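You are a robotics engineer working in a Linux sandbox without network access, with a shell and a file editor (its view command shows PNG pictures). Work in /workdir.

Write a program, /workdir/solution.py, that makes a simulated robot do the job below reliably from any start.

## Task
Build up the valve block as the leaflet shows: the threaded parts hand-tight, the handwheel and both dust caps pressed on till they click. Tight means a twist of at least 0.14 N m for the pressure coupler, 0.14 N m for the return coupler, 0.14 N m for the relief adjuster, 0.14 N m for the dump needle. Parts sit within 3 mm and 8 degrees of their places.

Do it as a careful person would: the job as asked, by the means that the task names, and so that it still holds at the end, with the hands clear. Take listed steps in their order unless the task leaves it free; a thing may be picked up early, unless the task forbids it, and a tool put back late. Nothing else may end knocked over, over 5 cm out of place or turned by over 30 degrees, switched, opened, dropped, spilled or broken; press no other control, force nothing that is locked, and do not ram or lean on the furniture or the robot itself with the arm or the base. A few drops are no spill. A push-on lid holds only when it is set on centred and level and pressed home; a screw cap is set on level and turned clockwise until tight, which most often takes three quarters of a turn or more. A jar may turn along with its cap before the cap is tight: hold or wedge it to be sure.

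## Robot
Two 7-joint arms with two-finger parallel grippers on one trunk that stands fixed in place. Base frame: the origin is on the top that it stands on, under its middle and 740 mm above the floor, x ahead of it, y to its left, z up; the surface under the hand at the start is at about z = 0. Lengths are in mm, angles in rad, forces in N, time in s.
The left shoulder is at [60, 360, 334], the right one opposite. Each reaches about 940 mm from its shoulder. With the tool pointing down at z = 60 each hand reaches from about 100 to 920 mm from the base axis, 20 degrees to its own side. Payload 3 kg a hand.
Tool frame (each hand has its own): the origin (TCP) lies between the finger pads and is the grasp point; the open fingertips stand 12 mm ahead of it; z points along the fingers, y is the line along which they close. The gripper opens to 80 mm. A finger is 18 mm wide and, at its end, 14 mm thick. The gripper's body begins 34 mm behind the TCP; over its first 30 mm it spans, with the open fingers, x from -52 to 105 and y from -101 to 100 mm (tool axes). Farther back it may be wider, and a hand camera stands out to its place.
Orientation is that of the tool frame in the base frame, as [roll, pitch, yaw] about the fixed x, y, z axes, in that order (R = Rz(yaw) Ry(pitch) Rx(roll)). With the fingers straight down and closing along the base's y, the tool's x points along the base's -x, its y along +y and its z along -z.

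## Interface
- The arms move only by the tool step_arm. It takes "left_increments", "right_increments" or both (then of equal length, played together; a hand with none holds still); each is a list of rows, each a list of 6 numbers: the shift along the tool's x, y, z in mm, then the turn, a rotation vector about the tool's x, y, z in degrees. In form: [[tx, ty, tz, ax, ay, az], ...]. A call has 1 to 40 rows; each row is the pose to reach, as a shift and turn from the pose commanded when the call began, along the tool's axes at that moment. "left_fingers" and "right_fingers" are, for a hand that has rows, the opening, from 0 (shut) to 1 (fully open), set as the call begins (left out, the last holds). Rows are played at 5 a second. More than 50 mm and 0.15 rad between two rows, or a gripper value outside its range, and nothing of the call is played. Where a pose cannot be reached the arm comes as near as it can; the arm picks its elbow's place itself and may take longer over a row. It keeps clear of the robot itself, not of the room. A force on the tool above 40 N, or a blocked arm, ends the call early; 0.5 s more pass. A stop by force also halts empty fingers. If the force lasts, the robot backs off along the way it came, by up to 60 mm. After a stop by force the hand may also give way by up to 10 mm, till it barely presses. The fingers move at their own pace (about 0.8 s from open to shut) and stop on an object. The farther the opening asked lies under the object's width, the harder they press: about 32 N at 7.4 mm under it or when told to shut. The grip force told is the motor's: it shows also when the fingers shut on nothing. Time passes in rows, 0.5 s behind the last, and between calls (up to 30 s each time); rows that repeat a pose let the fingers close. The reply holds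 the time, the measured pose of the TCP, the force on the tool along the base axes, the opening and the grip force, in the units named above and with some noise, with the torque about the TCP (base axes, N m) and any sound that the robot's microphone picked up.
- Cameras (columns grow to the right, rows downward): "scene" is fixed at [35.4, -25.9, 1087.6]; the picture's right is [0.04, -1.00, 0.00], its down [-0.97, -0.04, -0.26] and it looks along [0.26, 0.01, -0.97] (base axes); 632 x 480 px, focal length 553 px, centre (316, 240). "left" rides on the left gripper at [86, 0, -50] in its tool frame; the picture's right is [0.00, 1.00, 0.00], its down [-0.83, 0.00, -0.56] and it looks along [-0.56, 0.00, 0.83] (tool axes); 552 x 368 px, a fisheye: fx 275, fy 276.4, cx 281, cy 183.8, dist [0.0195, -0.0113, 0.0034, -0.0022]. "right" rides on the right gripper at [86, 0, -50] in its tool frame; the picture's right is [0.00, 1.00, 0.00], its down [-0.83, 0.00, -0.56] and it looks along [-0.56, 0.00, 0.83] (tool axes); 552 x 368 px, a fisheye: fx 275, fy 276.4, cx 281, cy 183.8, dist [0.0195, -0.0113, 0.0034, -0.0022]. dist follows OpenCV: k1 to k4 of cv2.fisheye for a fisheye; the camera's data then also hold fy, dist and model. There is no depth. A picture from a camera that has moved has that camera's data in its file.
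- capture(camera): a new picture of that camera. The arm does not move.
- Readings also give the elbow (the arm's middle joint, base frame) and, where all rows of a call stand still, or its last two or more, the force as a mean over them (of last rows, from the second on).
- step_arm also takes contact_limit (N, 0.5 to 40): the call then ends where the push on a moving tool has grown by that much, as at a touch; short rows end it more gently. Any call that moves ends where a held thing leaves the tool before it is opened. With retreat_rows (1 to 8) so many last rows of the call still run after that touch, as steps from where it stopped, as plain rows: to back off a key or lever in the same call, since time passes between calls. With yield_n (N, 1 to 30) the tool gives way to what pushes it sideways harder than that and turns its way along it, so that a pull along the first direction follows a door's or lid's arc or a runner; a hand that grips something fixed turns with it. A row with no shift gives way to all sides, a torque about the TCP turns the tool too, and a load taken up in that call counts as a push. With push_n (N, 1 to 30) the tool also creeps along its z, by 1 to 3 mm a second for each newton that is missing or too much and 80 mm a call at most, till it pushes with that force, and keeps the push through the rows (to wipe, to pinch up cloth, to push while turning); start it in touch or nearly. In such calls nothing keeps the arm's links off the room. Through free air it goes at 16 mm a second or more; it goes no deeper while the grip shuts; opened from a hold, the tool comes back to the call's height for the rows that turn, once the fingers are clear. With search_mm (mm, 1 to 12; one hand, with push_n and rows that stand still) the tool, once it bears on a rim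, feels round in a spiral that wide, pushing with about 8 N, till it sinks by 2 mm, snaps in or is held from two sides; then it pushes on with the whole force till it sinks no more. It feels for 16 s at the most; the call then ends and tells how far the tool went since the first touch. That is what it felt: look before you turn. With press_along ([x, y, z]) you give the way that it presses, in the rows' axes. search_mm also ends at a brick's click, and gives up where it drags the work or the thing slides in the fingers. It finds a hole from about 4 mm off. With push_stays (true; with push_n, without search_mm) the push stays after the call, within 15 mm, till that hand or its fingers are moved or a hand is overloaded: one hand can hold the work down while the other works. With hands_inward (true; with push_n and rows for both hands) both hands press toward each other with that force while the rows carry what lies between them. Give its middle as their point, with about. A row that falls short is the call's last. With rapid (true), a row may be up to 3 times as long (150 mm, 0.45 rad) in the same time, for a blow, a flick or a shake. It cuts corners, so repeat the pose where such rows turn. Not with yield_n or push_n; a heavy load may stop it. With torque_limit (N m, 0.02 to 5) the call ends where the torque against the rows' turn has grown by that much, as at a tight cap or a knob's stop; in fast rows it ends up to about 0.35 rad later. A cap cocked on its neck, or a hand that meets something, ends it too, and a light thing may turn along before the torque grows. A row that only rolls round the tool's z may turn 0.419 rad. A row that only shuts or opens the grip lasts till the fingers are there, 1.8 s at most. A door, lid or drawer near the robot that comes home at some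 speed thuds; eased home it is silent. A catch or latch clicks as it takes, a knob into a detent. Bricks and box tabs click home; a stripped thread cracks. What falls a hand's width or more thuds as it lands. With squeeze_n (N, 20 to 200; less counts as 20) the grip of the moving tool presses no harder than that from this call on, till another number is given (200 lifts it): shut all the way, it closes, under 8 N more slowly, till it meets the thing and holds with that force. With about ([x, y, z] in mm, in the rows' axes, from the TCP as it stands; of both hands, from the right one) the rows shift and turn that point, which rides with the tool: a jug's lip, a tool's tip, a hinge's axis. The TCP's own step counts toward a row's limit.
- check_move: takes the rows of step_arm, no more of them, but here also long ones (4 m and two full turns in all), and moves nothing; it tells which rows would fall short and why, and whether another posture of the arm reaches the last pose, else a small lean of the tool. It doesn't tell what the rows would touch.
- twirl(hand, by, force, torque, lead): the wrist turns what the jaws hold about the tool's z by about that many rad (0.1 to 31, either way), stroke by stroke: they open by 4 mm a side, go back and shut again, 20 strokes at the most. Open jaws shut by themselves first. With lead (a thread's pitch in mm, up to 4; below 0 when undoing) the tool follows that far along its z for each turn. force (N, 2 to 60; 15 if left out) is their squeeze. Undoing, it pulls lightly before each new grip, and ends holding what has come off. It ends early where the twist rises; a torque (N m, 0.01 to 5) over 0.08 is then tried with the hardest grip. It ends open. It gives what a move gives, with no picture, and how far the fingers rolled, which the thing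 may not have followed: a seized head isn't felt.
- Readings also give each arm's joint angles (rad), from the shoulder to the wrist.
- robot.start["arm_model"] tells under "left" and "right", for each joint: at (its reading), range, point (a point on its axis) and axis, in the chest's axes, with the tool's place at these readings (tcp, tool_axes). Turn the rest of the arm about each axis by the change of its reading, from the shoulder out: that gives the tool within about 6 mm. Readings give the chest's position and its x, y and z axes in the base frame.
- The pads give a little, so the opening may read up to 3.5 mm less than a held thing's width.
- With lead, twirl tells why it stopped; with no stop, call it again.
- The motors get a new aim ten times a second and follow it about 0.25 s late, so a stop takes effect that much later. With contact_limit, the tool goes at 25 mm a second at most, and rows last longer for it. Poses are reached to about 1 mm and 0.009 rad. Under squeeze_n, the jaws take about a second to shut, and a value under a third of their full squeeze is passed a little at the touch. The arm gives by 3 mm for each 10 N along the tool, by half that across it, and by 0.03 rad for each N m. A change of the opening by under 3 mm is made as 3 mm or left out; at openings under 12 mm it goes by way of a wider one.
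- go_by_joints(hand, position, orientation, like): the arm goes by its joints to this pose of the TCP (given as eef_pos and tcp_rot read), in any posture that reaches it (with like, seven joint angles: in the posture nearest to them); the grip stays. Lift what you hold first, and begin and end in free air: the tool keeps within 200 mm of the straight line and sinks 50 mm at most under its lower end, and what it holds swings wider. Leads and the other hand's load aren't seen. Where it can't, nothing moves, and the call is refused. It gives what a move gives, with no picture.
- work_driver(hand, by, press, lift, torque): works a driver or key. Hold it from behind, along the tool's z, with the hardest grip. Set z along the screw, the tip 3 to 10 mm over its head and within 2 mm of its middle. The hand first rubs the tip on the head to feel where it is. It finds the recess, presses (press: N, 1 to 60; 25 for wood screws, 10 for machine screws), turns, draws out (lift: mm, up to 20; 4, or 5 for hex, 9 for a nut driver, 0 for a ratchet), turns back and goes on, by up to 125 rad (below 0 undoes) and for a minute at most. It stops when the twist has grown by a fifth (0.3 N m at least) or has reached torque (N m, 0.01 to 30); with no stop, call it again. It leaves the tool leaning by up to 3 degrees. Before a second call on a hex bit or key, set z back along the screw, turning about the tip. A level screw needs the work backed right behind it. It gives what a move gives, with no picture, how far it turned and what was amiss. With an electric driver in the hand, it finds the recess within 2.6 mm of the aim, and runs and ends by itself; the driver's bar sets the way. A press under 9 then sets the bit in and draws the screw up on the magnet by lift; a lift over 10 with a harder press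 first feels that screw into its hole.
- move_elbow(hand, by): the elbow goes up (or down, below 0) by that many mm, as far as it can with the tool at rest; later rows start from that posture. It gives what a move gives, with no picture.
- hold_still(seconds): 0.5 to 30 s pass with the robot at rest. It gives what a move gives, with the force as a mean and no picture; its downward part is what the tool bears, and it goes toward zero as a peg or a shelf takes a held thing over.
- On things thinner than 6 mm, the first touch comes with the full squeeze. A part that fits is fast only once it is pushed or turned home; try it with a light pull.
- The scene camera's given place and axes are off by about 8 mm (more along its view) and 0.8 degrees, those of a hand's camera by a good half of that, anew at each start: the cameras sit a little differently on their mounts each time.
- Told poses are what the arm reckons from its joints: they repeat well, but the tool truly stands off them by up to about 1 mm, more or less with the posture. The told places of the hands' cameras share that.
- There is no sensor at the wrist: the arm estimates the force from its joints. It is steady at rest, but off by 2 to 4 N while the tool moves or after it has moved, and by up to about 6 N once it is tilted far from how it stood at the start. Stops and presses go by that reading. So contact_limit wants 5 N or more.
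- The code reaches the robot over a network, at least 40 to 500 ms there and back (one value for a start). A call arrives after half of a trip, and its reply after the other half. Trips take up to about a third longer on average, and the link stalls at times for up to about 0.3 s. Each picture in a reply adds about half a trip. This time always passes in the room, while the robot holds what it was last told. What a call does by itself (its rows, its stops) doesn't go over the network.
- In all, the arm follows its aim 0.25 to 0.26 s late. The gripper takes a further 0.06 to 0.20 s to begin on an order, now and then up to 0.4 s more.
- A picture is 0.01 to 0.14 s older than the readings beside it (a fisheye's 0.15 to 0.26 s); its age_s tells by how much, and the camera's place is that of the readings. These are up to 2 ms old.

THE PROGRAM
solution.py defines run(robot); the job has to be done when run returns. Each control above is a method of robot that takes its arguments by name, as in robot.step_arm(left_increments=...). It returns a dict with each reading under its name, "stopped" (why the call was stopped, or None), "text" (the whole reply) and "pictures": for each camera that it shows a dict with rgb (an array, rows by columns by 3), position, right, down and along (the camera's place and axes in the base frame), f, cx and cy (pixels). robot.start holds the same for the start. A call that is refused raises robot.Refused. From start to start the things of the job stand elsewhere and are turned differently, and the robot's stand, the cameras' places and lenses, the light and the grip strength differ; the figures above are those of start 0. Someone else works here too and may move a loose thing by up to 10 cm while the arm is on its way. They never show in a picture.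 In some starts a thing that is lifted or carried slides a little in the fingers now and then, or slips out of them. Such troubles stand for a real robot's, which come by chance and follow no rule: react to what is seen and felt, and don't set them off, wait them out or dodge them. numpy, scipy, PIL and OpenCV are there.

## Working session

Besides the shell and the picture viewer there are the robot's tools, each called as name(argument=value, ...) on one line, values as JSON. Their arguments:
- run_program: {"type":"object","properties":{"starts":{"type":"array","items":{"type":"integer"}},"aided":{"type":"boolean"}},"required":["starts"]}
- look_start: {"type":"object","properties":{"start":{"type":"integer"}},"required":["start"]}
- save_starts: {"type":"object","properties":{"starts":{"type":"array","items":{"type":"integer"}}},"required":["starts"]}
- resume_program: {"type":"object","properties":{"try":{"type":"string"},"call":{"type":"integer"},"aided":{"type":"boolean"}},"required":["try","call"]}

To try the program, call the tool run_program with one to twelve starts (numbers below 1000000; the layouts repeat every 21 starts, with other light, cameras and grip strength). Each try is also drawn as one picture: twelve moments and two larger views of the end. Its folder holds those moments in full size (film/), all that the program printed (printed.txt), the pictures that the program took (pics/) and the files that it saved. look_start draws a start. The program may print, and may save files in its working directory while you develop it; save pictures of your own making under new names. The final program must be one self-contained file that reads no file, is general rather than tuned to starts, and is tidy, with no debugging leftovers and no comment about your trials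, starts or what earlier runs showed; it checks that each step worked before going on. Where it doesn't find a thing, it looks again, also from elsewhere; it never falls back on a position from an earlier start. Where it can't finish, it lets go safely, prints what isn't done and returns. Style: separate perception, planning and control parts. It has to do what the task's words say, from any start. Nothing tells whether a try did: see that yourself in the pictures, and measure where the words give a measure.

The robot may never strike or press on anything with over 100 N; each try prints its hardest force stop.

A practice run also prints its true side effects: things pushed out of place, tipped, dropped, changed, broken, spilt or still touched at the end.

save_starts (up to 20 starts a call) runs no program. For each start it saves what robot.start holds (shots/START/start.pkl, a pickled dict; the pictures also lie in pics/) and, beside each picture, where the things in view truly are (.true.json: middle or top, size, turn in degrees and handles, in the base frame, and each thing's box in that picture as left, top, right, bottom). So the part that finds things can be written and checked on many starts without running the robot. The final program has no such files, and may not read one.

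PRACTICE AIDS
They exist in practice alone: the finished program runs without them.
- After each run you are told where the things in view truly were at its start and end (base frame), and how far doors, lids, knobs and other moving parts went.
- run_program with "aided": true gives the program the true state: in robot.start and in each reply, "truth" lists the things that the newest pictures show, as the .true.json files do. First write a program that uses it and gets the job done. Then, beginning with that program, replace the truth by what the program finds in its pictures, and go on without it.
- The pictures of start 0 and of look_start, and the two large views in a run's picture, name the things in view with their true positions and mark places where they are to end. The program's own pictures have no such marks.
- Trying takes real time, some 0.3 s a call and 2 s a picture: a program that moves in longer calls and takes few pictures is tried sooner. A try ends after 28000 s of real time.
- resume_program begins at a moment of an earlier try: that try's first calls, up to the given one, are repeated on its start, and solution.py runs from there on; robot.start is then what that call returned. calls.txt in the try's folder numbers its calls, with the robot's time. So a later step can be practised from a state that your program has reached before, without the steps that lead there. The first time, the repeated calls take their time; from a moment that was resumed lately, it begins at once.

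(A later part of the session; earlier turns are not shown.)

run_program(starts=[0,3,4,7,8,10], aided=true)

```text
start 0: the program ran to its end; ended at 408 s after 309 calls; force stops 0; side effects: none; picture: runs/013_start0/film.png
truly, at the start (base frame, mm): check poppet middle [424.0, 314.0, 21.0], turned -2.0 degrees; check spring middle [391.0, 259.0, 16.0], turned 79.0 degrees; check poppet middle [437.0, 181.0, 21.0], turned 113.0 degrees; check spring middle [161.0, -33.0, 16.0], turned -72.0 degrees; relief poppet middle [190.0, 76.0, 21.0], turned 13.0 degrees; relief spring middle [235.0, -189.0, 26.0], turned 8.0 degrees; pressure coupler middle [331.0, -434.0, 33.0], turned -158.0 degrees; return coupler middle [362.0, -494.0, 28.0], turned 168.0 degrees; relief adjuster middle [212.0, -446.0, 19.0], turned 11.0 degrees; dump needle middle [480.0, -335.0, 28.0], turned -171.0 degrees; pressure dust cap middle [146.0, -213.0, 9.0], turned 122.0 degrees; return dust cap middle [400.0, -244.0, 12.0], turned -155.0 degrees; dump handwheel middle [269.0, 311.0, 9.0], turned -121.0 degrees; leaflet middle [577.0, -69.0, 133.0], turned -103.0 degrees; poppet board middle [290.0, 155.0, 10.0], turned -90.0 degrees; coupler board middle [290.0, -315.0, 12.0], turned -90.0 degrees
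truly, at the end (base frame, mm): check poppet middle [422.0, 346.0, 6.0], turned 5.0 degrees; check spring middle [391.0, 259.0, 16.0], turned 80.0 degrees; check poppet middle [437.0, 182.0, 21.0], turned 113.0 degrees; check spring middle [160.0, -33.0, 16.0], turned -73.0 degrees; relief poppet middle [190.0, 76.0, 21.0], turned 13.0 degrees; relief spring middle [235.0, -189.0, 26.0], turned 8.0 degrees; pressure coupler middle [331.0, -434.0, 33.0], turned -158.0 degrees; relief adjuster middle [212.0, -446.0, 19.0], turned 11.0 degrees; dump needle middle [476.0, -374.0, 12.0], turned 149.0 degrees; pressure dust cap middle [146.0, -213.0, 9.0], turned 122.0 degrees; return dust cap middle [400.0, -244.0, 12.0], turned -155.0 degrees; dump handwheel middle [269.0, 311.0, 9.0], turned -121.0 degrees; coupler board middle [290.0, -315.0, 12.0], turned -90.0 degrees; leaflet middle [577.0, -69.0, 133.0], turned -103.0 degrees; poppet board middle [290.0, 155.0, 10.0], turned -90.0 degrees
posture differs [ 0.41  0.04  0.97  2.71 -0.75  1.06 -3.5 ] [ 0.57  0.04  0.82  2.71 -0.75  1.06 -3.51] None
98.2 check poppet [('shut', 6.1, ([-0.0, 0.0, 15.0], 0)), ('1', 6.1, ([-1.0, -0.0, 15.0], 0)), ('stopped in row 9 (left hand): the held thing left the tool; the commanded pose is now the measured one', array([ 0.5, -0.6, 32.7])), ('4', 0.0, ([-2.0, -33.0, 62.0], 97))]
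120.2 check spring [('shut', 13.0, ([-0.0, -0.0, 10.0], 0)), ('1', 13.0, ([-0.0, -0.0, 10.0], 0)), ('4', 13.0, ([-0.0, -0.0, 10.0], 0))]
144.4 check poppet [('shut', 6.5, ([-0.0, 0.0, 15.0], 0)), ('1', 6.5, ([-0.0, -1.0, 14.0], 0)), ('4', 6.5, ([-1.0, 0.0, 15.0], 0))]
refused [-0.28  0.11  0.69  2.67 -0.19  0.39 -3.09] [-0.71  0.66  1.51  2.87 -1.3   0.68 -3.48]
refused [-0.46  0.24  1.09  2.72 -0.5   0.57 -3.36] [-0.71  0.67  1.51  2.87 -1.3   0.69 -3.49]
refused [-1.01  0.25  1.66  2.74 -0.45  0.69 -3.4 ] [-0.71  0.67  1.51  2.87 -1.3   0.69 -3.49]
refused [-1.25  0.41  1.91  2.72 -0.55  0.88 -3.31] [-0.71  0.67  1.51  2.87 -1.3   0.69 -3.49]
refused [-1.36  0.54  2.05  2.69 -0.56  1.03 -3.28] [-0.71  0.67  1.51  2.87 -1.3   0.69 -3.49]
refused [-1.41  0.63  2.15  2.65 -0.55  1.18 -3.27] [-0.71  0.67  1.51  2.87 -1.3   0.69 -3.49]
294.5 check spring [('shut', 12.9, ([0.0, 0.0, 10.0], 0)), ('1', 12.9, ([1.0, 0.0, 10.0], 0)), ('4', 12.9, ([0.0, 1.0, 10.0], 0))]
349.4 return coupler [('shut', 23.6, ([0.0, -0.0, 11.0], 0)), ('1', 23.6, ([0.0, -0.0, 11.0], 0)), ('4', 23.6, ([0.0, 0.0, 12.0], 0))]
376.5 dump needle [('shut', 23.6, ([-0.0, -0.0, 8.0], 1)), ('1', 23.6, ([0.0, -0.0, 11.0], 0)), ('4', 23.6, ([-0.0, -1.0, 10.0], 0))]
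401.9 return dust cap [('shut', 24.1, ([1.0, -0.0, 5.0], 0)), ('1', 24.1, ([-0.0, -1.0, 5.0], 0)), ('4', 24.1, ([0.0, -1.0, 6.0], 0))]

start 3: the program ran to its end; ended at 283 s after 223 calls; force stops 0; side effects: none; picture: runs/013_start3/film.png
truly, at the start (base frame, mm): check poppet middle [284.0, 235.0, 21.0], turned 29.0 degrees; check spring middle [294.0, 183.0, 16.0], turned 27.0 degrees; check poppet middle [335.0, 217.0, 21.0], turned 87.0 degrees; check spring middle [131.0, 2.0, 16.0], turned -128.0 degrees; relief poppet middle [234.0, 233.0, 21.0], turned 120.0 degrees; relief spring middle [184.0, 37.0, 16.0], turned 58.0 degrees; pressure coupler middle [150.0, -224.0, 33.0], turned -22.0 degrees; return coupler middle [192.0, -439.0, 28.0], turned 120.0 degrees; relief adjuster middle [158.0, -101.0, 19.0], turned -24.0 degrees; dump needle middle [189.0, -540.0, 28.0], turned -138.0 degrees; pressure dust cap middle [245.0, -594.0, 9.0], turned 62.0 degrees; return dust cap middle [418.0, -401.0, 12.0], turned 145.0 degrees; dump handwheel middle [418.0, 40.0, 9.0], turned -44.0 degrees; leaflet middle [584.0, -285.0, 133.0], turned -91.0 degrees; coupler board middle [290.0, -415.0, 12.0], turned -90.0 degrees
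truly, at the end (base frame, mm): check poppet middle [284.0, 235.0, 21.0], turned 29.0 degrees; check spring middle [294.0, 183.0, 16.0], turned 27.0 degrees; check poppet middle [335.0, 217.0, 21.0], turned 87.0 degrees; check spring middle [131.0, 2.0, 16.0], turned -128.0 degrees; relief poppet middle [234.0, 233.0, 21.0], turned 120.0 degrees; relief spring middle [184.0, 37.0, 16.0], turned 58.0 degrees; pressure coupler middle [150.0, -224.0, 33.0], turned -22.0 degrees; return coupler middle [192.0, -439.0, 28.0], turned 120.0 degrees; dump needle middle [189.0, -540.0, 28.0], turned -138.0 degrees; pressure dust cap middle [165.0, -633.0, 9.0], turned 71.0 degrees; return dust cap middle [418.0, -401.0, 12.0], turned 146.0 degrees; dump handwheel middle [418.0, 40.0, 9.0], turned -44.0 degrees; coupler board middle [290.0, -415.0, 12.0], turned -90.0 degrees; leaflet middle [584.0, -285.0, 133.0], turned -91.0 degrees
posture differs [ 1.23  0.06  0.03  2.64  0.61  0.85 -2.65] [ 1.12  0.07  0.14  2.64  0.59  0.85 -2.64] None
refused [ 1.1   0.11 -0.53  2.43 -0.74  0.94 -3.09] [ 1.94 -0.34 -1.62  2.95 -1.11  0.39 -3.05]
refused [ 1.1   0.01 -0.51  2.42 -0.75  1.04 -3.13] [ 1.94 -0.34 -1.62  2.95 -1.11  0.39 -3.05]
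refused [ 1.1  -0.07 -0.49  2.39 -0.74  1.15 -3.18] [ 1.94 -0.34 -1.62  2.95 -1.11  0.39 -3.05]
refused [ 1.1  -0.15 -0.47  2.35 -0.73  1.24 -3.22] [ 1.94 -0.34 -1.62  2.95 -1.11  0.39 -3.05]
refused [ 1.16 -0.21 -0.51  2.3  -0.74  1.35 -3.26] [ 1.94 -0.34 -1.62  2.95 -1.11  0.39 -3.05]
refused [ 1.15 -0.25 -0.48  2.24 -0.73  1.44 -3.3 ] [ 1.94 -0.34 -1.62  2.95 -1.11  0.39 -3.05]
refused [ 1.5  -0.72 -1.23  2.63 -1.2   1.15 -0.89] [ 1.73 -1.06 -1.66  2.86 -1.5   1.05  0.36]
refused [ 1.44 -0.78 -1.11  2.61 -1.13  1.25 -0.95] [ 1.73 -1.06 -1.66  2.86 -1.5   1.05  0.36]
refused [ 1.42 -0.83 -1.02  2.56 -1.07  1.35 -0.99] [ 1.73 -1.06 -1.66  2.86 -1.5   1.05  0.36]
refused [ 1.39 -0.85 -0.93  2.51 -1.    1.43 -1.04] [ 1.73 -1.06 -1.66  2.86 -1.5   1.05  0.36]
refused [ 1.39 -0.86 -0.85  2.44 -0.95  1.51 -1.07] [ 1.73 -1.06 -1.66  2.86 -1.5   1.05  0.36]
refused [ 1.4  -0.87 -0.8   2.36 -0.91  1.59 -1.11] [ 1.73 -1.06 -1.66  2.86 -1.5   1.05  0.36]
129.1 relief spring [('shut', 15.6, ([-0.0, -0.0, 9.0], 0)), ('1', 15.6, ([-0.0, 0.0, 10.0], 0)), ('4', 15.6, ([0.0, 1.0, 10.0], 0))]
155.3 dump handwheel [('shut', 38.9, ([0.0, 0.0, 6.0], 0)), ('1', 38.9, ([0.0, -1.0, 7.0], 0)), ('4', 38.9, ([0.0, 0.0, 6.0], 0))]
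moved {'name': 'pressure dust cap', 'p': array([ 245., -594.,    0.]), 'r': 15.0, 'h': 18.0, 'tilt': 0} [{'name': 'pressure dust cap', 'centre': [165.0, -633.0, 9.0], 'size': [30.0, 30.0, 18.0], 'yaw': 71.0, 'tilt': 0, 'foot_top_z': [0.0, 18.0]}]
276.9 return dust cap [('shut', 24.0, ([-0.0, -0.0, 5.0], 0)), ('1', 24.0, ([-0.0, -0.0, 5.0], 0)), ('4', 24.0, ([-0.0, -0.0, 5.0], 0))]

start 4: the program ran to its end; ended at 411 s after 249 calls; force stops 0; side effects: none; picture: runs/013_start4/film.png
truly, at the start (base frame, mm): check poppet middle [383.0, 320.0, 21.0], turned -33.0 degrees; check poppet middle [175.0, -181.0, 21.0], turned 128.0 degrees; check spring middle [456.0, 175.0, 16.0], turned -87.0 degrees; relief spring middle [268.0, 343.0, 16.0], turned -54.0 degrees; pressure coupler middle [415.0, 3.0, 33.0], turned -125.0 degrees; return coupler middle [309.0, -193.0, 38.0], turned -174.0 degrees; relief adjuster middle [250.0, -184.0, 29.0], turned 99.0 degrees; dump needle middle [343.0, -478.0, 28.0], turned 75.0 degrees; pressure dust cap middle [412.0, -60.0, 9.0], turned 68.0 degrees; return dust cap middle [240.0, -440.0, 12.0], turned -65.0 degrees; leaflet middle [584.0, -138.0, 133.0], turned -84.0 degrees; coupler board middle [290.0, -315.0, 12.0], turned -90.0 degrees
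truly, at the end (base frame, mm): check poppet middle [383.0, 320.0, 21.0], turned -34.0 degrees; check spring middle [99.0, -42.0, 16.0], turned -5.0 degrees; check spring middle [457.0, 175.0, 16.0], turned -88.0 degrees; relief poppet middle [93.0, -201.0, 21.0], turned 135.0 degrees; relief spring middle [268.0, 343.0, 16.0], turned -54.0 degrees; pressure coupler middle [416.0, 2.0, 33.0], turned -125.0 degrees; return coupler middle [309.0, -193.0, 38.0], turned -174.0 degrees; relief adjuster middle [250.0, -184.0, 29.0], turned 99.0 degrees; dump needle middle [343.0, -478.0, 28.0], turned 75.0 degrees; pressure dust cap middle [412.0, -60.0, 9.0], turned 68.0 degrees; return dust cap middle [240.0, -440.0, 12.0], turned -65.0 degrees; dump handwheel middle [94.0, 61.0, 9.0], turned 66.0 degrees; coupler board middle [290.0, -315.0, 12.0], turned -90.0 degrees; leaflet middle [584.0, -138.0, 133.0], turned -84.0 degrees
posture differs [-0.04 -0.04  0.17  2.95  0.03  0.23 -2.78] [ 0.07 -0.04  0.05  2.95  0.02  0.23 -2.77] None
128.0 check poppet [('shut', 6.1, ([-0.0, -0.0, 15.0], 0)), ('1', 6.1, ([-0.0, 0.0, 15.0], 0)), ('4', 6.1, ([0.0, 0.0, 16.0], 0))]
159.4 check spring [('shut', 12.9, ([1.0, -0.0, 10.0], 0)), ('1', 12.9, ([1.0, -0.0, 10.0], 0)), ('4', 12.9, ([1.0, -0.0, 10.0], 0))]
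193.4 pressure coupler [('shut', 28.9, ([0.0, 0.0, 13.0], 0)), ('1', 28.9, ([1.0, 0.0, 13.0], 0)), ('4', 28.9, ([1.0, 1.0, 14.0], 0))]
369.7 return coupler [('shut', 23.5, ([0.0, -0.0, 11.0], 0)), ('1', 23.5, ([0.0, 1.0, 11.0], 0)), ('4', 23.5, ([-0.0, -0.0, 11.0], 0))]
402.5 dump needle [('shut', 23.6, ([0.0, -0.0, 8.0], 1)), ('1', 23.6, ([1.0, 0.0, 8.0], 1)), ('4', 23.6, ([0.0, 0.0, 8.0], 1))]

start 7: the program ran to its end; ended at 312 s after 270 calls; force stops 0; side effects: none; picture: runs/013_start7/film.png
truly, at the start (base frame, mm): check poppet middle [418.0, 185.0, 21.0], turned -44.0 degrees; check spring middle [400.0, 114.0, 16.0], turned -17.0 degrees; check poppet middle [409.0, 9.0, 21.0], turned 8.0 degrees; check spring middle [409.0, -37.0, 16.0], turned -80.0 degrees; relief poppet middle [160.0, 49.0, 21.0], turned 64.0 degrees; relief spring middle [172.0, 95.0, 16.0], turned -158.0 degrees; pressure coupler middle [148.0, -210.0, 33.0], turned -55.0 degrees; return coupler middle [173.0, -104.0, 28.0], turned 129.0 degrees; relief adjuster middle [169.0, -287.0, 19.0], turned 49.0 degrees; dump needle middle [273.0, -388.0, 28.0], turned -109.0 degrees; pressure dust cap middle [418.0, -341.0, 9.0], turned 82.0 degrees; return dust cap middle [326.0, -364.0, 12.0], turned 60.0 degrees; dump handwheel middle [40.0, 187.0, 9.0], turned 5.0 degrees; leaflet middle [563.0, 77.0, 133.0], turned -96.0 degrees; coupler board middle [290.0, -215.0, 12.0], turned -90.0 degrees; poppet board middle [290.0, 255.0, 10.0], turned -90.0 degrees
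truly, at the end (base frame, mm): check poppet middle [417.0, 185.0, 21.0], turned -44.0 degrees; check spring middle [400.0, 114.0, 16.0], turned -17.0 degrees; check poppet middle [409.0, 9.0, 21.0], turned 8.0 degrees; check spring middle [409.0, -37.0, 16.0], turned -78.0 degrees; relief poppet middle [160.0, 49.0, 21.0], turned 64.0 degrees; relief spring middle [172.0, 95.0, 16.0], turned -158.0 degrees; pressure coupler middle [148.0, -210.0, 33.0], turned -55.0 degrees; return coupler middle [173.0, -104.0, 28.0], turned 129.0 degrees; relief adjuster middle [169.0, -287.0, 19.0], turned 49.0 degrees; dump needle middle [273.0, -388.0, 28.0], turned -109.0 degrees; pressure dust cap middle [418.0, -341.0, 9.0], turned 82.0 degrees; return dust cap middle [337.0, -448.0, 12.0], turned 50.0 degrees; dump handwheel middle [40.0, 187.0, 9.0], turned 5.0 degrees; coupler board middle [290.0, -215.0, 12.0], turned -90.0 degrees; leaflet middle [563.0, 77.0, 133.0], turned -96.0 degrees
refused [-0.19  0.91  1.48  2.69 -1.21  1.81 -2.91] [-0.38  1.2   1.44  2.88 -0.9   1.54 -2.12]
refused [-0.34  0.94  1.61  2.75 -1.08  1.83 -2.8 ] [-0.38  1.2   1.44  2.88 -0.9   1.54 -2.12]
refused [-0.47  0.95  1.75  2.79 -0.93  1.92 -2.77] [-0.38  1.2   1.44  2.88 -0.9   1.54 -2.12]
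refused [-0.53  0.99  1.9   2.78 -0.85  2.02 -2.8 ] [-0.45  1.16  1.57  2.89 -0.91  1.67 -2.28]
refused [-0.42  1.13  1.48  2.86 -0.83  1.73 -2.47] [-0.38  1.2   1.44  2.88 -0.9   1.54 -2.12]
refused [-0.5   1.17  1.65  2.87 -0.72  1.82 -2.47] [-0.38  1.2   1.44  2.88 -0.9   1.54 -2.12]
100.5 check poppet [('shut', 6.2, ([-0.0, -0.0, 15.0], 0)), ('1', 6.2, ([-0.0, -0.0, 15.0], 0)), ('4', 6.2, ([-0.0, -0.0, 15.0], 0))]
127.2 check spring [('shut', 13.0, ([0.0, 0.0, 10.0], 0)), ('1', 13.0, ([0.0, 0.0, 10.0], 0)), ('4', 13.0, ([0.0, 0.0, 10.0], 0))]
154.1 check poppet [('shut', 6.2, ([0.0, 0.0, 15.0], 0)), ('1', 6.2, ([-0.0, 0.0, 15.0], 0)), ('4', 6.2, ([-1.0, 0.0, 15.0], 0))]
refused [-0.43  0.66  1.17  2.34 -0.96  0.76  0.92] [-0.53  0.67  1.47  2.83 -1.28  0.7  -0.24]
refused [-0.55  0.62  1.32  2.35 -0.87  0.83  0.87] [-0.53  0.67  1.47  2.83 -1.28  0.7  -0.24]
refused [-0.67  0.58  1.46  2.35 -0.78  0.89  0.81] [-0.52  0.75  1.48  2.82 -1.23  0.7  -0.23]
refused [-0.5   0.68  1.5   2.8  -1.32  0.68 -0.21] [-0.53  0.67  1.47  2.83 -1.28  0.7  -0.24]
refused [-0.68  0.75  1.73  2.82 -1.18  0.79 -0.29] [-0.53  0.67  1.47  2.83 -1.28  0.7  -0.24]
refused [-0.78  0.84  1.9   2.82 -1.07  0.93 -0.35] [-0.53  0.67  1.47  2.83 -1.28  0.7  -0.24]
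refused [-0.83  0.92  2.03  2.79 -0.98  1.05 -0.39] [-0.72  0.53  1.5   2.94 -1.3   0.55 -0.85]
refused [-0.85  0.99  2.14  2.75 -0.89  1.17 -0.41] [-0.72  0.53  1.5   2.94 -1.3   0.55 -0.85]
refused [-0.85  1.03  2.23  2.7  -0.82  1.27 -0.43] [-0.72  0.53  1.5   2.94 -1.3   0.55 -0.85]
refused [-0.84  1.05  2.31  2.62 -0.75  1.37 -0.45] [-0.72  0.53  1.5   2.94 -1.3   0.55 -0.85]
refused [-0.83  1.04  2.38  2.54 -0.68  1.45 -0.46] [-0.72  0.53  1.5   2.94 -1.3   0.55 -0.85]
refused [-0.81  1.03  2.43  2.45 -0.64  1.54 -0.47] [-0.72  0.53  1.5   2.94 -1.3   0.55 -0.85]
282.0 check spring [('shut', 12.8, ([-0.0, -0.0, 9.0], 0)), ('1', 12.8, ([-0.0, 0.0, 10.0], 0)), ('4', 12.8, ([-0.0, -0.0, 9.0], 0))]
306.5 pressure dust cap [('shut', 29.2, ([0.0, -0.0, 6.0], 0)), ('1', 29.0, ([-0.0, -0.0, 7.0], 0)), ('4', 29.0, ([-1.0, 0.0, 6.0], 0))]

start 8: the program ran to its end; ended at 486 s after 285 calls; force stops 0; side effects: none; picture: runs/013_start8/film.png
truly, at the start (base frame, mm): check poppet middle [363.0, 98.0, 31.0], turned 1.0 degrees; check spring middle [194.0, 298.0, 16.0], turned -58.0 degrees; check poppet middle [395.0, 62.0, 21.0], turned -27.0 degrees; check spring middle [135.0, 31.0, 16.0], turned 180.0 degrees; relief poppet middle [115.0, 219.0, 21.0], turned 169.0 degrees; relief spring middle [471.0, 361.0, 16.0], turned 95.0 degrees; pressure coupler middle [417.0, -46.0, 33.0], turned -174.0 degrees; return coupler middle [423.0, -101.0, 13.0], turned 57.0 degrees; relief adjuster middle [144.0, -120.0, 19.0], turned 32.0 degrees; dump needle middle [180.0, 32.0, 28.0], turned -95.0 degrees; pressure dust cap middle [400.0, -473.0, 9.0], turned -75.0 degrees; return dust cap middle [383.0, -141.0, 12.0], turned 83.0 degrees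; dump handwheel middle [293.0, 431.0, 9.0], turned 172.0 degrees; leaflet middle [552.0, 37.0, 133.0], turned -91.0 degrees; poppet board middle [290.0, 255.0, 10.0], turned -90.0 degrees
truly, at the end (base frame, mm): check poppet middle [362.0, 99.0, 31.0], turned 1.0 degrees; check spring middle [194.0, 298.0, 16.0], turned -58.0 degrees; check poppet middle [396.0, 62.0, 21.0], turned -27.0 degrees; check spring middle [135.0, 31.0, 16.0], turned -180.0 degrees; relief poppet middle [115.0, 219.0, 21.0], turned 169.0 degrees; relief spring middle [472.0, 361.0, 16.0], turned 94.0 degrees; pressure coupler middle [417.0, -46.0, 33.0], turned -174.0 degrees; return coupler middle [423.0, -101.0, 13.0], turned 57.0 degrees; relief adjuster middle [144.0, -120.0, 19.0], turned 32.0 degrees; dump needle middle [196.0, 51.0, 12.0], turned -7.0 degrees; pressure dust cap middle [400.0, -473.0, 9.0], turned -75.0 degrees; return dust cap middle [383.0, -141.0, 12.0], turned 83.0 degrees; dump handwheel middle [293.0, 431.0, 9.0], turned 172.0 degrees; coupler board middle [290.0, -215.0, 12.0], turned -90.0 degrees
-0.65  1.01  1.11  2.9  -1.3   0.18 -0.68]
refused [-0.73  0.98  1.29  2.81 -1.19  0.18 -0.72] [-0.65  1.01  1.11  2.9  -1.3   0.18 -0.68]
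refused [-0.87  1.23  1.45  2.82 -1.26  0.47 -0.63] [-0.83  1.11  1.28  2.83 -1.24  0.32 -0.78]
refused [-0.93  1.35  1.59  2.82 -1.2   0.63 -0.61] [-0.7   1.03  1.13  2.89 -1.35  0.21 -0.69]
refused [-0.94  1.38  1.73  2.81 -1.09  0.71 -0.6 ] [-0.6   0.83  1.28  2.92 -1.35  0.25 -0.4 ]
refused [-0.94  1.41  1.86  2.78 -0.99  0.79 -0.59] [-0.63  0.8   1.26  2.87 -1.33  0.26 -0.44]
refused [-0.92  1.43  1.98  2.74 -0.9   0.86 -0.57] [-0.62  0.82  1.28  2.85 -1.38  0.27 -0.41]
refused [-0.89  1.44  2.08  2.68 -0.82  0.93 -0.55] [-0.89  1.1   1.47  2.98 -0.98  0.64 -0.4 ]
refused [-0.85  1.43  2.17  2.61 -0.74  1.   -0.54] [-0.65  0.87  1.26  2.85 -1.3   0.25 -0.4 ]
refused [-0.81  1.4   2.25  2.52 -0.68  1.06 -0.52] [-0.57  0.8   1.24  2.85 -1.32  0.28 -0.39]
refused [-0.75  1.3   1.93  2.67 -0.79  1.44 -1.42] [-0.73  1.23  1.54  2.92 -0.96  1.75 -2.32]
refused [-0.74  1.3   2.03  2.62 -0.71  1.51 -1.41] [-0.73  1.23  1.54  2.92 -0.96  1.75 -2.32]
refused [-0.72  1.3   2.12  2.56 -0.63  1.58 -1.4 ] [-0.73  1.23  1.54  2.92 -0.96  1.75 -2.32]
refused [-0.7   1.28  2.19  2.48 -0.56  1.65 -1.38] [-0.73  1.23  1.54  2.92 -0.96  1.75 -2.32]
refused [-0.67  1.25  2.26  2.39 -0.5   1.71 -1.37] [-0.73  1.23  1.54  2.92 -0.96  1.75 -2.32]
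refused [-0.64  1.22  2.31  2.29 -0.45  1.77 -1.36] [-0.73  1.23  1.54  2.92 -0.96  1.75 -2.32]
180.9 check poppet [('shut', 6.4, ([0.0, -1.0, 15.0], 0)), ('1', 6.4, ([-1.0, -1.0, 15.0], 0)), ('4', 6.4, ([0.0, -1.0, 15.0], 0))]
216.1 check poppet [('shut', 6.2, ([0.0, -1.0, 15.0], 0)), ('1', 6.2, ([0.0, 0.0, 15.0], 0)), ('4', 6.2, ([1.0, -1.0, 15.0], 0))]
254.1 check spring [('shut', 12.8, ([-0.0, -0.0, 10.0], 0)), ('1', 12.8, ([0.0, -0.0, 11.0], 0)), ('4', 12.8, ([-0.0, 0.0, 10.0], 0))]
293.4 relief spring [('shut', 15.6, ([0.0, 0.0, 10.0], 0)), ('1', 15.6, ([0.0, -0.0, 10.0], 0)), ('4', 15.6, ([1.0, 0.0, 10.0], 0))]
335.7 dump needle [('shut', 26.4, ([-1.0, -1.0, 8.0], 0)), ('1', 26.4, ([-1.0, -0.0, 9.0], 0)), ('4', 26.4, ([-1.0, -1.0, 8.0], 0))]
posture differs [ 1.1   0.07 -0.21  2.63 -0.14  0.84 -2.16] [ 0.98  0.07 -0.08  2.62 -0.14  0.84 -2.15] None
posture differs [ 1.6   0.02 -0.26  2.72 -0.18  1.17 -3.25] [ 1.14  0.02  0.19  2.72 -0.18  1.17 -3.25] None
476.6 pressure dust cap [('shut', 29.0, ([0.0, -0.0, 6.0], 0)), ('1', 29.0, ([1.0, 0.0, 6.0], 0)), ('4', 29.0, ([-0.0, -0.0, 6.0], 0))]

start 10: the program ran to its end; ended at 416 s after 280 calls; force stops 1, the hardest at 40 N; side effects: none; picture: runs/013_start10/film.png
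truly, at the start (base frame, mm): check poppet middle [360.0, 190.0, 21.0], turned 130.0 degrees; check spring middle [419.0, 36.0, 16.0], turned 107.0 degrees; check poppet middle [77.0, 35.0, 21.0], turned -42.0 degrees; check spring middle [381.0, 1.0, 16.0], turned 106.0 degrees; relief poppet middle [459.0, -130.0, 7.0], turned 127.0 degrees; relief spring middle [359.0, -229.0, 26.0], turned 125.0 degrees; pressure coupler middle [357.0, -95.0, 43.0], turned 11.0 degrees; return coupler middle [419.0, -186.0, 13.0], turned 96.0 degrees; relief adjuster middle [258.0, -596.0, 19.0], turned -20.0 degrees; dump needle middle [116.0, -118.0, 28.0], turned -62.0 degrees; pressure dust cap middle [166.0, -529.0, 9.0], turned -48.0 degrees; return dust cap middle [424.0, -337.0, 12.0], turned -55.0 degrees; dump handwheel middle [212.0, 236.0, 9.0], turned 57.0 degrees; leaflet middle [576.0, -75.0, 133.0], turned -86.0 degrees; coupler board middle [290.0, -415.0, 12.0], turned -90.0 degrees; poppet board middle [290.0, 55.0, 10.0], turned -90.0 degrees
truly, at the end (base frame, mm): check poppet middle [360.0, 189.0, 21.0], turned 129.0 degrees; check spring middle [419.0, 36.0, 16.0], turned 107.0 degrees; check poppet middle [77.0, 35.0, 21.0], turned -42.0 degrees; check spring middle [381.0, 1.0, 16.0], turned 106.0 degrees; relief poppet middle [459.0, -130.0, 7.0], turned 127.0 degrees; relief spring middle [359.0, -229.0, 26.0], turned 125.0 degrees; pressure coupler middle [357.0, -96.0, 43.0], turned 11.0 degrees; return coupler middle [419.0, -186.0, 13.0], turned 96.0 degrees; dump needle middle [116.0, -118.0, 28.0], turned -62.0 degrees; pressure dust cap middle [166.0, -529.0, 9.0], turned -48.0 degrees; return dust cap middle [424.0, -337.0, 12.0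], turned -55.0 degrees; dump handwheel middle [212.0, 236.0, 9.0], turned 57.0 degrees; coupler board middle [290.0, -415.0, 12.0], turned -90.0 degrees; leaflet middle [576.0, -75.0, 133.0], turned -86.0 degrees; poppet board middle [290.0, 55.0, 10.0], turned -90.0 degrees
105.4 check poppet [('shut', 6.3, ([0.0, 0.0, 15.0], 0)), ('1', 6.3, ([1.0, 0.0, 15.0], 0)), ('4', 6.3, ([0.0, 0.0, 15.0], 0))]
132.5 check spring [('shut', 12.9, ([-0.0, 0.0, 9.0], 0)), ('1', 12.9, ([-0.0, -0.0, 10.0], 0)), ('4', 12.9, ([-0.0, -1.0, 10.0], 0))]
158.1 check spring [('shut', 12.9, ([-0.0, -0.0, 10.0], 0)), ('1', 12.9, ([-0.0, 0.0, 10.0], 0)), ('4', 12.9, ([0.0, 0.0, 10.0], 0))]
posture differs [-0.27  0.06 -0.    2.73  0.05  0.91  0.03] [-0.38  0.06  0.1   2.73  0.04  0.91  0.04] None
posture differs [ 0.16  0.05  0.19  2.18  0.24  1.37 -1.5 ] [ 0.04  0.05  0.32  2.19  0.24  1.36 -1.5 ] None
posture differs [ 0.19 -0.04  0.23  2.95  0.04  0.23 -2.76] [ 0.09 -0.04  0.34  2.95  0.06  0.23 -2.77] None
326.5 relief spring [('shut', 16.1, ([-0.0, 1.0, 10.0], 0)), ('1', 16.1, ([-0.0, -0.0, 10.0], 0)), ('4', 15.7, ([1.0, -0.0, 10.0], 0))]
352.1 pressure coupler [('shut', 29.0, ([-0.0, 0.0, 13.0], 0)), ('1', 29.0, ([0.0, 1.0, 13.0], 0)), ('4', 29.0, ([-0.0, -1.0, 13.0], 0))]
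381.6 relief adjuster [('shut', 31.5, ([-0.0, 0.0, 12.0], 0)), ('1', 31.5, ([-0.0, -0.0, 12.0], 0)), ('4', 31.5, ([-0.0, -0.0, 12.0], 0))]
409.1 return dust cap [('shut', 24.1, ([-0.0, 0.0, 5.0], 0)), ('1', 24.1, ([-0.0, -0.0, 6.0], 0)), ('4', 24.1, ([-0.0, 0.0, 5.0], 0))]
```

```bash
cd /workdir; for d in runs/01[3-8]*; do echo $d; cut -c1-330 $d/printed.txt; done
```

```text
runs/013_start0
posture differs [ 0.41  0.04  0.97  2.71 -0.75  1.06 -3.5 ] [ 0.57  0.04  0.82  2.71 -0.75  1.06 -3.51] None
98.2 check poppet [('shut', 6.1, ([-0.0, 0.0, 15.0], 0)), ('1', 6.1, ([-1.0, -0.0, 15.0], 0)), ('stopped in row 9 (left hand): the held thing left the tool; the commanded pose is now the measured one', array([ 0.5, -0.6, 32.7])), ('4', 0.0, ([-2.0, -33.0, 62.0], 97))]
120.2 check spring [('shut', 13.0, ([-0.0, -0.0, 10.0], 0)), ('1', 13.0, ([-0.0, -0.0, 10.0], 0)), ('4', 13.0, ([-0.0, -0.0, 10.0], 0))]
144.4 check poppet [('shut', 6.5, ([-0.0, 0.0, 15.0], 0)), ('1', 6.5, ([-0.0, -1.0, 14.0], 0)), ('4', 6.5, ([-1.0, 0.0, 15.0], 0))]
refused [-0.28  0.11  0.69  2.67 -0.19  0.39 -3.09] [-0.71  0.66  1.51  2.87 -1.3   0.68 -3.48]
refused [-0.46  0.24  1.09  2.72 -0.5   0.57 -3.36] [-0.71  0.67  1.51  2.87 -1.3   0.69 -3.49]
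refused [-1.01  0.25  1.66  2.74 -0.45  0.69 -3.4 ] [-0.71  0.67  1.51  2.87 -1.3   0.69 -3.49]
refused [-1.25  0.41  1.91  2.72 -0.55  0.88 -3.31] [-0.71  0.67  1.51  2.87 -1.3   0.69 -3.49]
refused [-1.36  0.54  2.05  2.69 -0.56  1.03 -3.28] [-0.71  0.67  1.51  2.87 -1.3   0.69 -3.49]
refused [-1.41  0.63  2.15  2.65 -0.55  1.18 -3.27] [-0.71  0.67  1.51  2.87 -1.3   0.69 -3.49]
294.5 check spring [('shut', 12.9, ([0.0, 0.0, 10.0], 0)), ('1', 12.9, ([1.0, 0.0, 10.0], 0)), ('4', 12.9, ([0.0, 1.0, 10.0], 0))]
349.4 return coupler [('shut', 23.6, ([0.0, -0.0, 11.0], 0)), ('1', 23.6, ([0.0, -0.0, 11.0], 0)), ('4', 23.6, ([0.0, 0.0, 12.0], 0))]
376.5 dump needle [('shut', 23.6, ([-0.0, -0.0, 8.0], 1)), ('1', 23.6, ([0.0, -0.0, 11.0], 0)), ('4', 23.6, ([-0.0, -1.0, 10.0], 0))]
401.9 return dust cap [('shut', 24.1, ([1.0, -0.0, 5.0], 0)), ('1', 24.1, ([-0.0, -1.0, 5.0], 0)), ('4', 24.1, ([0.0, -1.0, 6.0], 0))]
runs/013_start10
105.4 check poppet [('shut', 6.3, ([0.0, 0.0, 15.0], 0)), ('1', 6.3, ([1.0, 0.0, 15.0], 0)), ('4', 6.3, ([0.0, 0.0, 15.0], 0))]
132.5 check spring [('shut', 12.9, ([-0.0, 0.0, 9.0], 0)), ('1', 12.9, ([-0.0, -0.0, 10.0], 0)), ('4', 12.9, ([-0.0, -1.0, 10.0], 0))]
158.1 check spring [('shut', 12.9, ([-0.0, -0.0, 10.0], 0)), ('1', 12.9, ([-0.0, 0.0, 10.0], 0)), ('4', 12.9, ([0.0, 0.0, 10.0], 0))]
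posture differs [-0.27  0.06 -0.    2.73  0.05  0.91  0.03] [-0.38  0.06  0.1   2.73  0.04  0.91  0.04] None
posture differs [ 0.16  0.05  0.19  2.18  0.24  1.37 -1.5 ] [ 0.04  0.05  0.32  2.19  0.24  1.36 -1.5 ] None
posture differs [ 0.19 -0.04  0.23  2.95  0.04  0.23 -2.76] [ 0.09 -0.04  0.34  2.95  0.06  0.23 -2.77] None
326.5 relief spring [('shut', 16.1, ([-0.0, 1.0, 10.0], 0)), ('1', 16.1, ([-0.0, -0.0, 10.0], 0)), ('4', 15.7, ([1.0, -0.0, 10.0], 0))]
352.1 pressure coupler [('shut', 29.0, ([-0.0, 0.0, 13.0], 0)), ('1', 29.0, ([0.0, 1.0, 13.0], 0)), ('4', 29.0, ([-0.0, -1.0, 13.0], 0))]
381.6 relief adjuster [('shut', 31.5, ([-0.0, 0.0, 12.0], 0)), ('1', 31.5, ([-0.0, -0.0, 12.0], 0)), ('4', 31.5, ([-0.0, -0.0, 12.0], 0))]
409.1 return dust cap [('shut', 24.1, ([-0.0, 0.0, 5.0], 0)), ('1', 24.1, ([-0.0, -0.0, 6.0], 0)), ('4', 24.1, ([-0.0, 0.0, 5.0], 0))]
runs/013_start3
posture differs [ 1.23  0.06  0.03  2.64  0.61  0.85 -2.65] [ 1.12  0.07  0.14  2.64  0.59  0.85 -2.64] None
refused [ 1.1   0.11 -0.53  2.43 -0.74  0.94 -3.09] [ 1.94 -0.34 -1.62  2.95 -1.11  0.39 -3.05]
refused [ 1.1   0.01 -0.51  2.42 -0.75  1.04 -3.13] [ 1.94 -0.34 -1.62  2.95 -1.11  0.39 -3.05]
refused [ 1.1  -0.07 -0.49  2.39 -0.74  1.15 -3.18] [ 1.94 -0.34 -1.62  2.95 -1.11  0.39 -3.05]
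refused [ 1.1  -0.15 -0.47  2.35 -0.73  1.24 -3.22] [ 1.94 -0.34 -1.62  2.95 -1.11  0.39 -3.05]
refused [ 1.16 -0.21 -0.51  2.3  -0.74  1.35 -3.26] [ 1.94 -0.34 -1.62  2.95 -1.11  0.39 -3.05]
refused [ 1.15 -0.25 -0.48  2.24 -0.73  1.44 -3.3 ] [ 1.94 -0.34 -1.62  2.95 -1.11  0.39 -3.05]
refused [ 1.5  -0.72 -1.23  2.63 -1.2   1.15 -0.89] [ 1.73 -1.06 -1.66  2.86 -1.5   1.05  0.36]
refused [ 1.44 -0.78 -1.11  2.61 -1.13  1.25 -0.95] [ 1.73 -1.06 -1.66  2.86 -1.5   1.05  0.36]
refused [ 1.42 -0.83 -1.02  2.56 -1.07  1.35 -0.99] [ 1.73 -1.06 -1.66  2.86 -1.5   1.05  0.36]
refused [ 1.39 -0.85 -0.93  2.51 -1.    1.43 -1.04] [ 1.73 -1.06 -1.66  2.86 -1.5   1.05  0.36]
refused [ 1.39 -0.86 -0.85  2.44 -0.95  1.51 -1.07] [ 1.73 -1.06 -1.66  2.86 -1.5   1.05  0.36]
refused [ 1.4  -0.87 -0.8   2.36 -0.91  1.59 -1.11] [ 1.73 -1.06 -1.66  2.86 -1.5   1.05  0.36]
129.1 relief spring [('shut', 15.6, ([-0.0, -0.0, 9.0], 0)), ('1', 15.6, ([-0.0, 0.0, 10.0], 0)), ('4', 15.6, ([0.0, 1.0, 10.0], 0))]
155.3 dump handwheel [('shut', 38.9, ([0.0, 0.0, 6.0], 0)), ('1', 38.9, ([0.0, -1.0, 7.0], 0)), ('4', 38.9, ([0.0, 0.0, 6.0], 0))]
moved {'name': 'pressure dust cap', 'p': array([ 245., -594.,    0.]), 'r': 15.0, 'h': 18.0, 'tilt': 0} [{'name': 'pressure dust cap', 'centre': [165.0, -633.0, 9.0], 'size': [30.0, 30.0, 18.0], 'yaw': 71.0, 'tilt': 0, 'foot_top_z': [0.0, 18.0]}]
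276.9 return dust cap [('shut', 24.0, ([-0.0, -0.0, 5.0], 0)), ('1', 24.0, ([-0.0, -0.0, 5.0], 0)), ('4', 24.0, ([-0.0, -0.0, 5.0], 0))]
runs/013_start4
posture differs [-0.04 -0.04  0.17  2.95  0.03  0.23 -2.78] [ 0.07 -0.04  0.05  2.95  0.02  0.23 -2.77] None
128.0 check poppet [('shut', 6.1, ([-0.0, -0.0, 15.0], 0)), ('1', 6.1, ([-0.0, 0.0, 15.0], 0)), ('4', 6.1, ([0.0, 0.0, 16.0], 0))]
159.4 check spring [('shut', 12.9, ([1.0, -0.0, 10.0], 0)), ('1', 12.9, ([1.0, -0.0, 10.0], 0)), ('4', 12.9, ([1.0, -0.0, 10.0], 0))]
193.4 pressure coupler [('shut', 28.9, ([0.0, 0.0, 13.0], 0)), ('1', 28.9, ([1.0, 0.0, 13.0], 0)), ('4', 28.9, ([1.0, 1.0, 14.0], 0))]
369.7 return coupler [('shut', 23.5, ([0.0, -0.0, 11.0], 0)), ('1', 23.5, ([0.0, 1.0, 11.0], 0)), ('4', 23.5, ([-0.0, -0.0, 11.0], 0))]
402.5 dump needle [('shut', 23.6, ([0.0, -0.0, 8.0], 1)), ('1', 23.6, ([1.0, 0.0, 8.0], 1)), ('4', 23.6, ([0.0, 0.0, 8.0], 1))]
runs/013_start7
refused [-0.19  0.91  1.48  2.69 -1.21  1.81 -2.91] [-0.38  1.2   1.44  2.88 -0.9   1.54 -2.12]
refused [-0.34  0.94  1.61  2.75 -1.08  1.83 -2.8 ] [-0.38  1.2   1.44  2.88 -0.9   1.54 -2.12]
refused [-0.47  0.95  1.75  2.79 -0.93  1.92 -2.77] [-0.38  1.2   1.44  2.88 -0.9   1.54 -2.12]
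refused [-0.53  0.99  1.9   2.78 -0.85  2.02 -2.8 ] [-0.45  1.16  1.57  2.89 -0.91  1.67 -2.28]
refused [-0.42  1.13  1.48  2.86 -0.83  1.73 -2.47] [-0.38  1.2   1.44  2.88 -0.9   1.54 -2.12]
refused [-0.5   1.17  1.65  2.87 -0.72  1.82 -2.47] [-0.38  1.2   1.44  2.88 -0.9   1.54 -2.12]
100.5 check poppet [('shut', 6.2, ([-0.0, -0.0, 15.0], 0)), ('1', 6.2, ([-0.0, -0.0, 15.0], 0)), ('4', 6.2, ([-0.0, -0.0, 15.0], 0))]
127.2 check spring [('shut', 13.0, ([0.0, 0.0, 10.0], 0)), ('1', 13.0, ([0.0, 0.0, 10.0], 0)), ('4', 13.0, ([0.0, 0.0, 10.0], 0))]
154.1 check poppet [('shut', 6.2, ([0.0, 0.0, 15.0], 0)), ('1', 6.2, ([-0.0, 0.0, 15.0], 0)), ('4', 6.2, ([-1.0, 0.0, 15.0], 0))]
refused [-0.43  0.66  1.17  2.34 -0.96  0.76  0.92] [-0.53  0.67  1.47  2.83 -1.28  0.7  -0.24]
refused [-0.55  0.62  1.32  2.35 -0.87  0.83  0.87] [-0.53  0.67  1.47  2.83 -1.28  0.7  -0.24]
refused [-0.67  0.58  1.46  2.35 -0.78  0.89  0.81] [-0.52  0.75  1.48  2.82 -1.23  0.7  -0.23]
refused [-0.5   0.68  1.5   2.8  -1.32  0.68 -0.21] [-0.53  0.67  1.47  2.83 -1.28  0.7  -0.24]
refused [-0.68  0.75  1.73  2.82 -1.18  0.79 -0.29] [-0.53  0.67  1.47  2.83 -1.28  0.7  -0.24]
refused [-0.78  0.84  1.9   2.82 -1.07  0.93 -0.35] [-0.53  0.67  1.47  2.83 -1.28  0.7  -0.24]
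refused [-0.83  0.92  2.03  2.79 -0.98  1.05 -0.39] [-0.72  0.53  1.5   2.94 -1.3   0.55 -0.85]
refused [-0.85  0.99  2.14  2.75 -0.89  1.17 -0.41] [-0.72  0.53  1.5   2.94 -1.3   0.55 -0.85]
refused [-0.85  1.03  2.23  2.7  -0.82  1.27 -0.43] [-0.72  0.53  1.5   2.94 -1.3   0.55 -0.85]
refused [-0.84  1.05  2.31  2.62 -0.75  1.37 -0.45] [-0.72  0.53  1.5   2.94 -1.3   0.55 -0.85]
refused [-0.83  1.04  2.38  2.54 -0.68  1.45 -0.46] [-0.72  0.53  1.5   2.94 -1.3   0.55 -0.85]
refused [-0.81  1.03  2.43  2.45 -0.64  1.54 -0.47] [-0.72  0.53  1.5   2.94 -1.3   0.55 -0.85]
282.0 check spring [('shut', 12.8, ([-0.0, -0.0, 9.0], 0)), ('1', 12.8, ([-0.0, 0.0, 10.0], 0)), ('4', 12.8, ([-0.0, -0.0, 9.0], 0))]
306.5 pressure dust cap [('shut', 29.2, ([0.0, -0.0, 6.0], 0)), ('1', 29.0, ([-0.0, -0.0, 7.0], 0)), ('4', 29.0, ([-1.0, 0.0, 6.0], 0))]
runs/013_start8
refused [-0.17  0.33  0.83  2.77  0.   -0.35 -0.48] [-0.48  0.61  1.16  2.88 -1.49  0.08 -0.79]
refused [-0.71  0.81  1.32  2.72 -1.09 -0.13 -0.79] [-0.65  1.01  1.11  2.9  -1.3   0.18 -0.68]
refused [-0.85  0.92  1.5   2.73 -1.06  0.04 -0.78] [-0.65  1.01  1.11  2.9  -1.3   0.18 -0.68]
refused [-0.73  0.98  1.29  2.81 -1.19  0.18 -0.72] [-0.65  1.01  1.11  2.9  -1.3   0.18 -0.68]
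refused [-0.87  1.23  1.45  2.82 -1.26  0.47 -0.63] [-0.83  1.11  1.28  2.83 -1.24  0.32 -0.78]
refused [-0.93  1.35  1.59  2.82 -1.2   0.63 -0.61] [-0.7   1.03  1.13  2.89 -1.35  0.21 -0.69]
refused [-0.94  1.38  1.73  2.81 -1.09  0.71 -0.6 ] [-0.6   0.83  1.28  2.92 -1.35  0.25 -0.4 ]
refused [-0.94  1.41  1.86  2.78 -0.99  0.79 -0.59] [-0.63  0.8   1.26  2.87 -1.33  0.26 -0.44]
refused [-0.92  1.43  1.98  2.74 -0.9   0.86 -0.57] [-0.62  0.82  1.28  2.85 -1.38  0.27 -0.41]
refused [-0.89  1.44  2.08  2.68 -0.82  0.93 -0.55] [-0.89  1.1   1.47  2.98 -0.98  0.64 -0.4 ]
refused [-0.85  1.43  2.17  2.61 -0.74  1.   -0.54] [-0.65  0.87  1.26  2.85 -1.3   0.25 -0.4 ]
refused [-0.81  1.4   2.25  2.52 -0.68  1.06 -0.52] [-0.57  0.8   1.24  2.85 -1.32  0.28 -0.39]
refused [-0.75  1.3   1.93  2.67 -0.79  1.44 -1.42] [-0.73  1.23  1.54  2.92 -0.96  1.75 -2.32]
refused [-0.74  1.3   2.03  2.62 -0.71  1.51 -1.41] [-0.73  1.23  1.54  2.92 -0.96  1.75 -2.32]
refused [-0.72  1.3   2.12  2.56 -0.63  1.58 -1.4 ] [-0.73  1.23  1.54  2.92 -0.96  1.75 -2.32]
refused [-0.7   1.28  2.19  2.48 -0.56  1.65 -1.38] [-0.73  1.23  1.54  2.92 -0.96  1.75 -2.32]
refused [-0.67  1.25  2.26  2.39 -0.5   1.71 -1.37] [-0.73  1.23  1.54  2.92 -0.96  1.75 -2.32]
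refused [-0.64  1.22  2.31  2.29 -0.45  1.77 -1.36] [-0.73  1.23  1.54  2.92 -0.96  1.75 -2.32]
180.9 check poppet [('shut', 6.4, ([0.0, -1.0, 15.0], 0)), ('1', 6.4, ([-1.0, -1.0, 15.0], 0)), ('4', 6.4, ([0.0, -1.0, 15.0], 0))]
216.1 check poppet [('shut', 6.2, ([0.0, -1.0, 15.0], 0)), ('1', 6.2, ([0.0, 0.0, 15.0], 0)), ('4', 6.2, ([1.0, -1.0, 15.0], 0))]
254.1 check spring [('shut', 12.8, ([-0.0, -0.0, 10.0], 0)), ('1', 12.8, ([0.0, -0.0, 11.0], 0)), ('4', 12.8, ([-0.0, 0.0, 10.0], 0))]
293.4 relief spring [('shut', 15.6, ([0.0, 0.0, 10.0], 0)), ('1', 15.6, ([0.0, -0.0, 10.0], 0)), ('4', 15.6, ([1.0, 0.0, 10.0], 0))]
335.7 dump needle [('shut', 26.4, ([-1.0, -1.0, 8.0], 0)), ('1', 26.4, ([-1.0, -0.0, 9.0], 0)), ('4', 26.4, ([-1.0, -1.0, 8.0], 0))]
posture differs [ 1.1   0.07 -0.21  2.63 -0.14  0.84 -2.16] [ 0.98  0.07 -0.08  2.62 -0.14  0.84 -2.15] None
posture differs [ 1.6   0.02 -0.26  2.72 -0.18  1.17 -3.25] [ 1.14  0.02  0.19  2.72 -0.18  1.17 -3.25] None
476.6 pressure dust cap [('shut', 29.0, ([0.0, -0.0, 6.0], 0)), ('1', 29.0, ([1.0, 0.0, 6.0], 0)), ('4', 29.0, ([-0.0, -0.0, 6.0], 0))]
```

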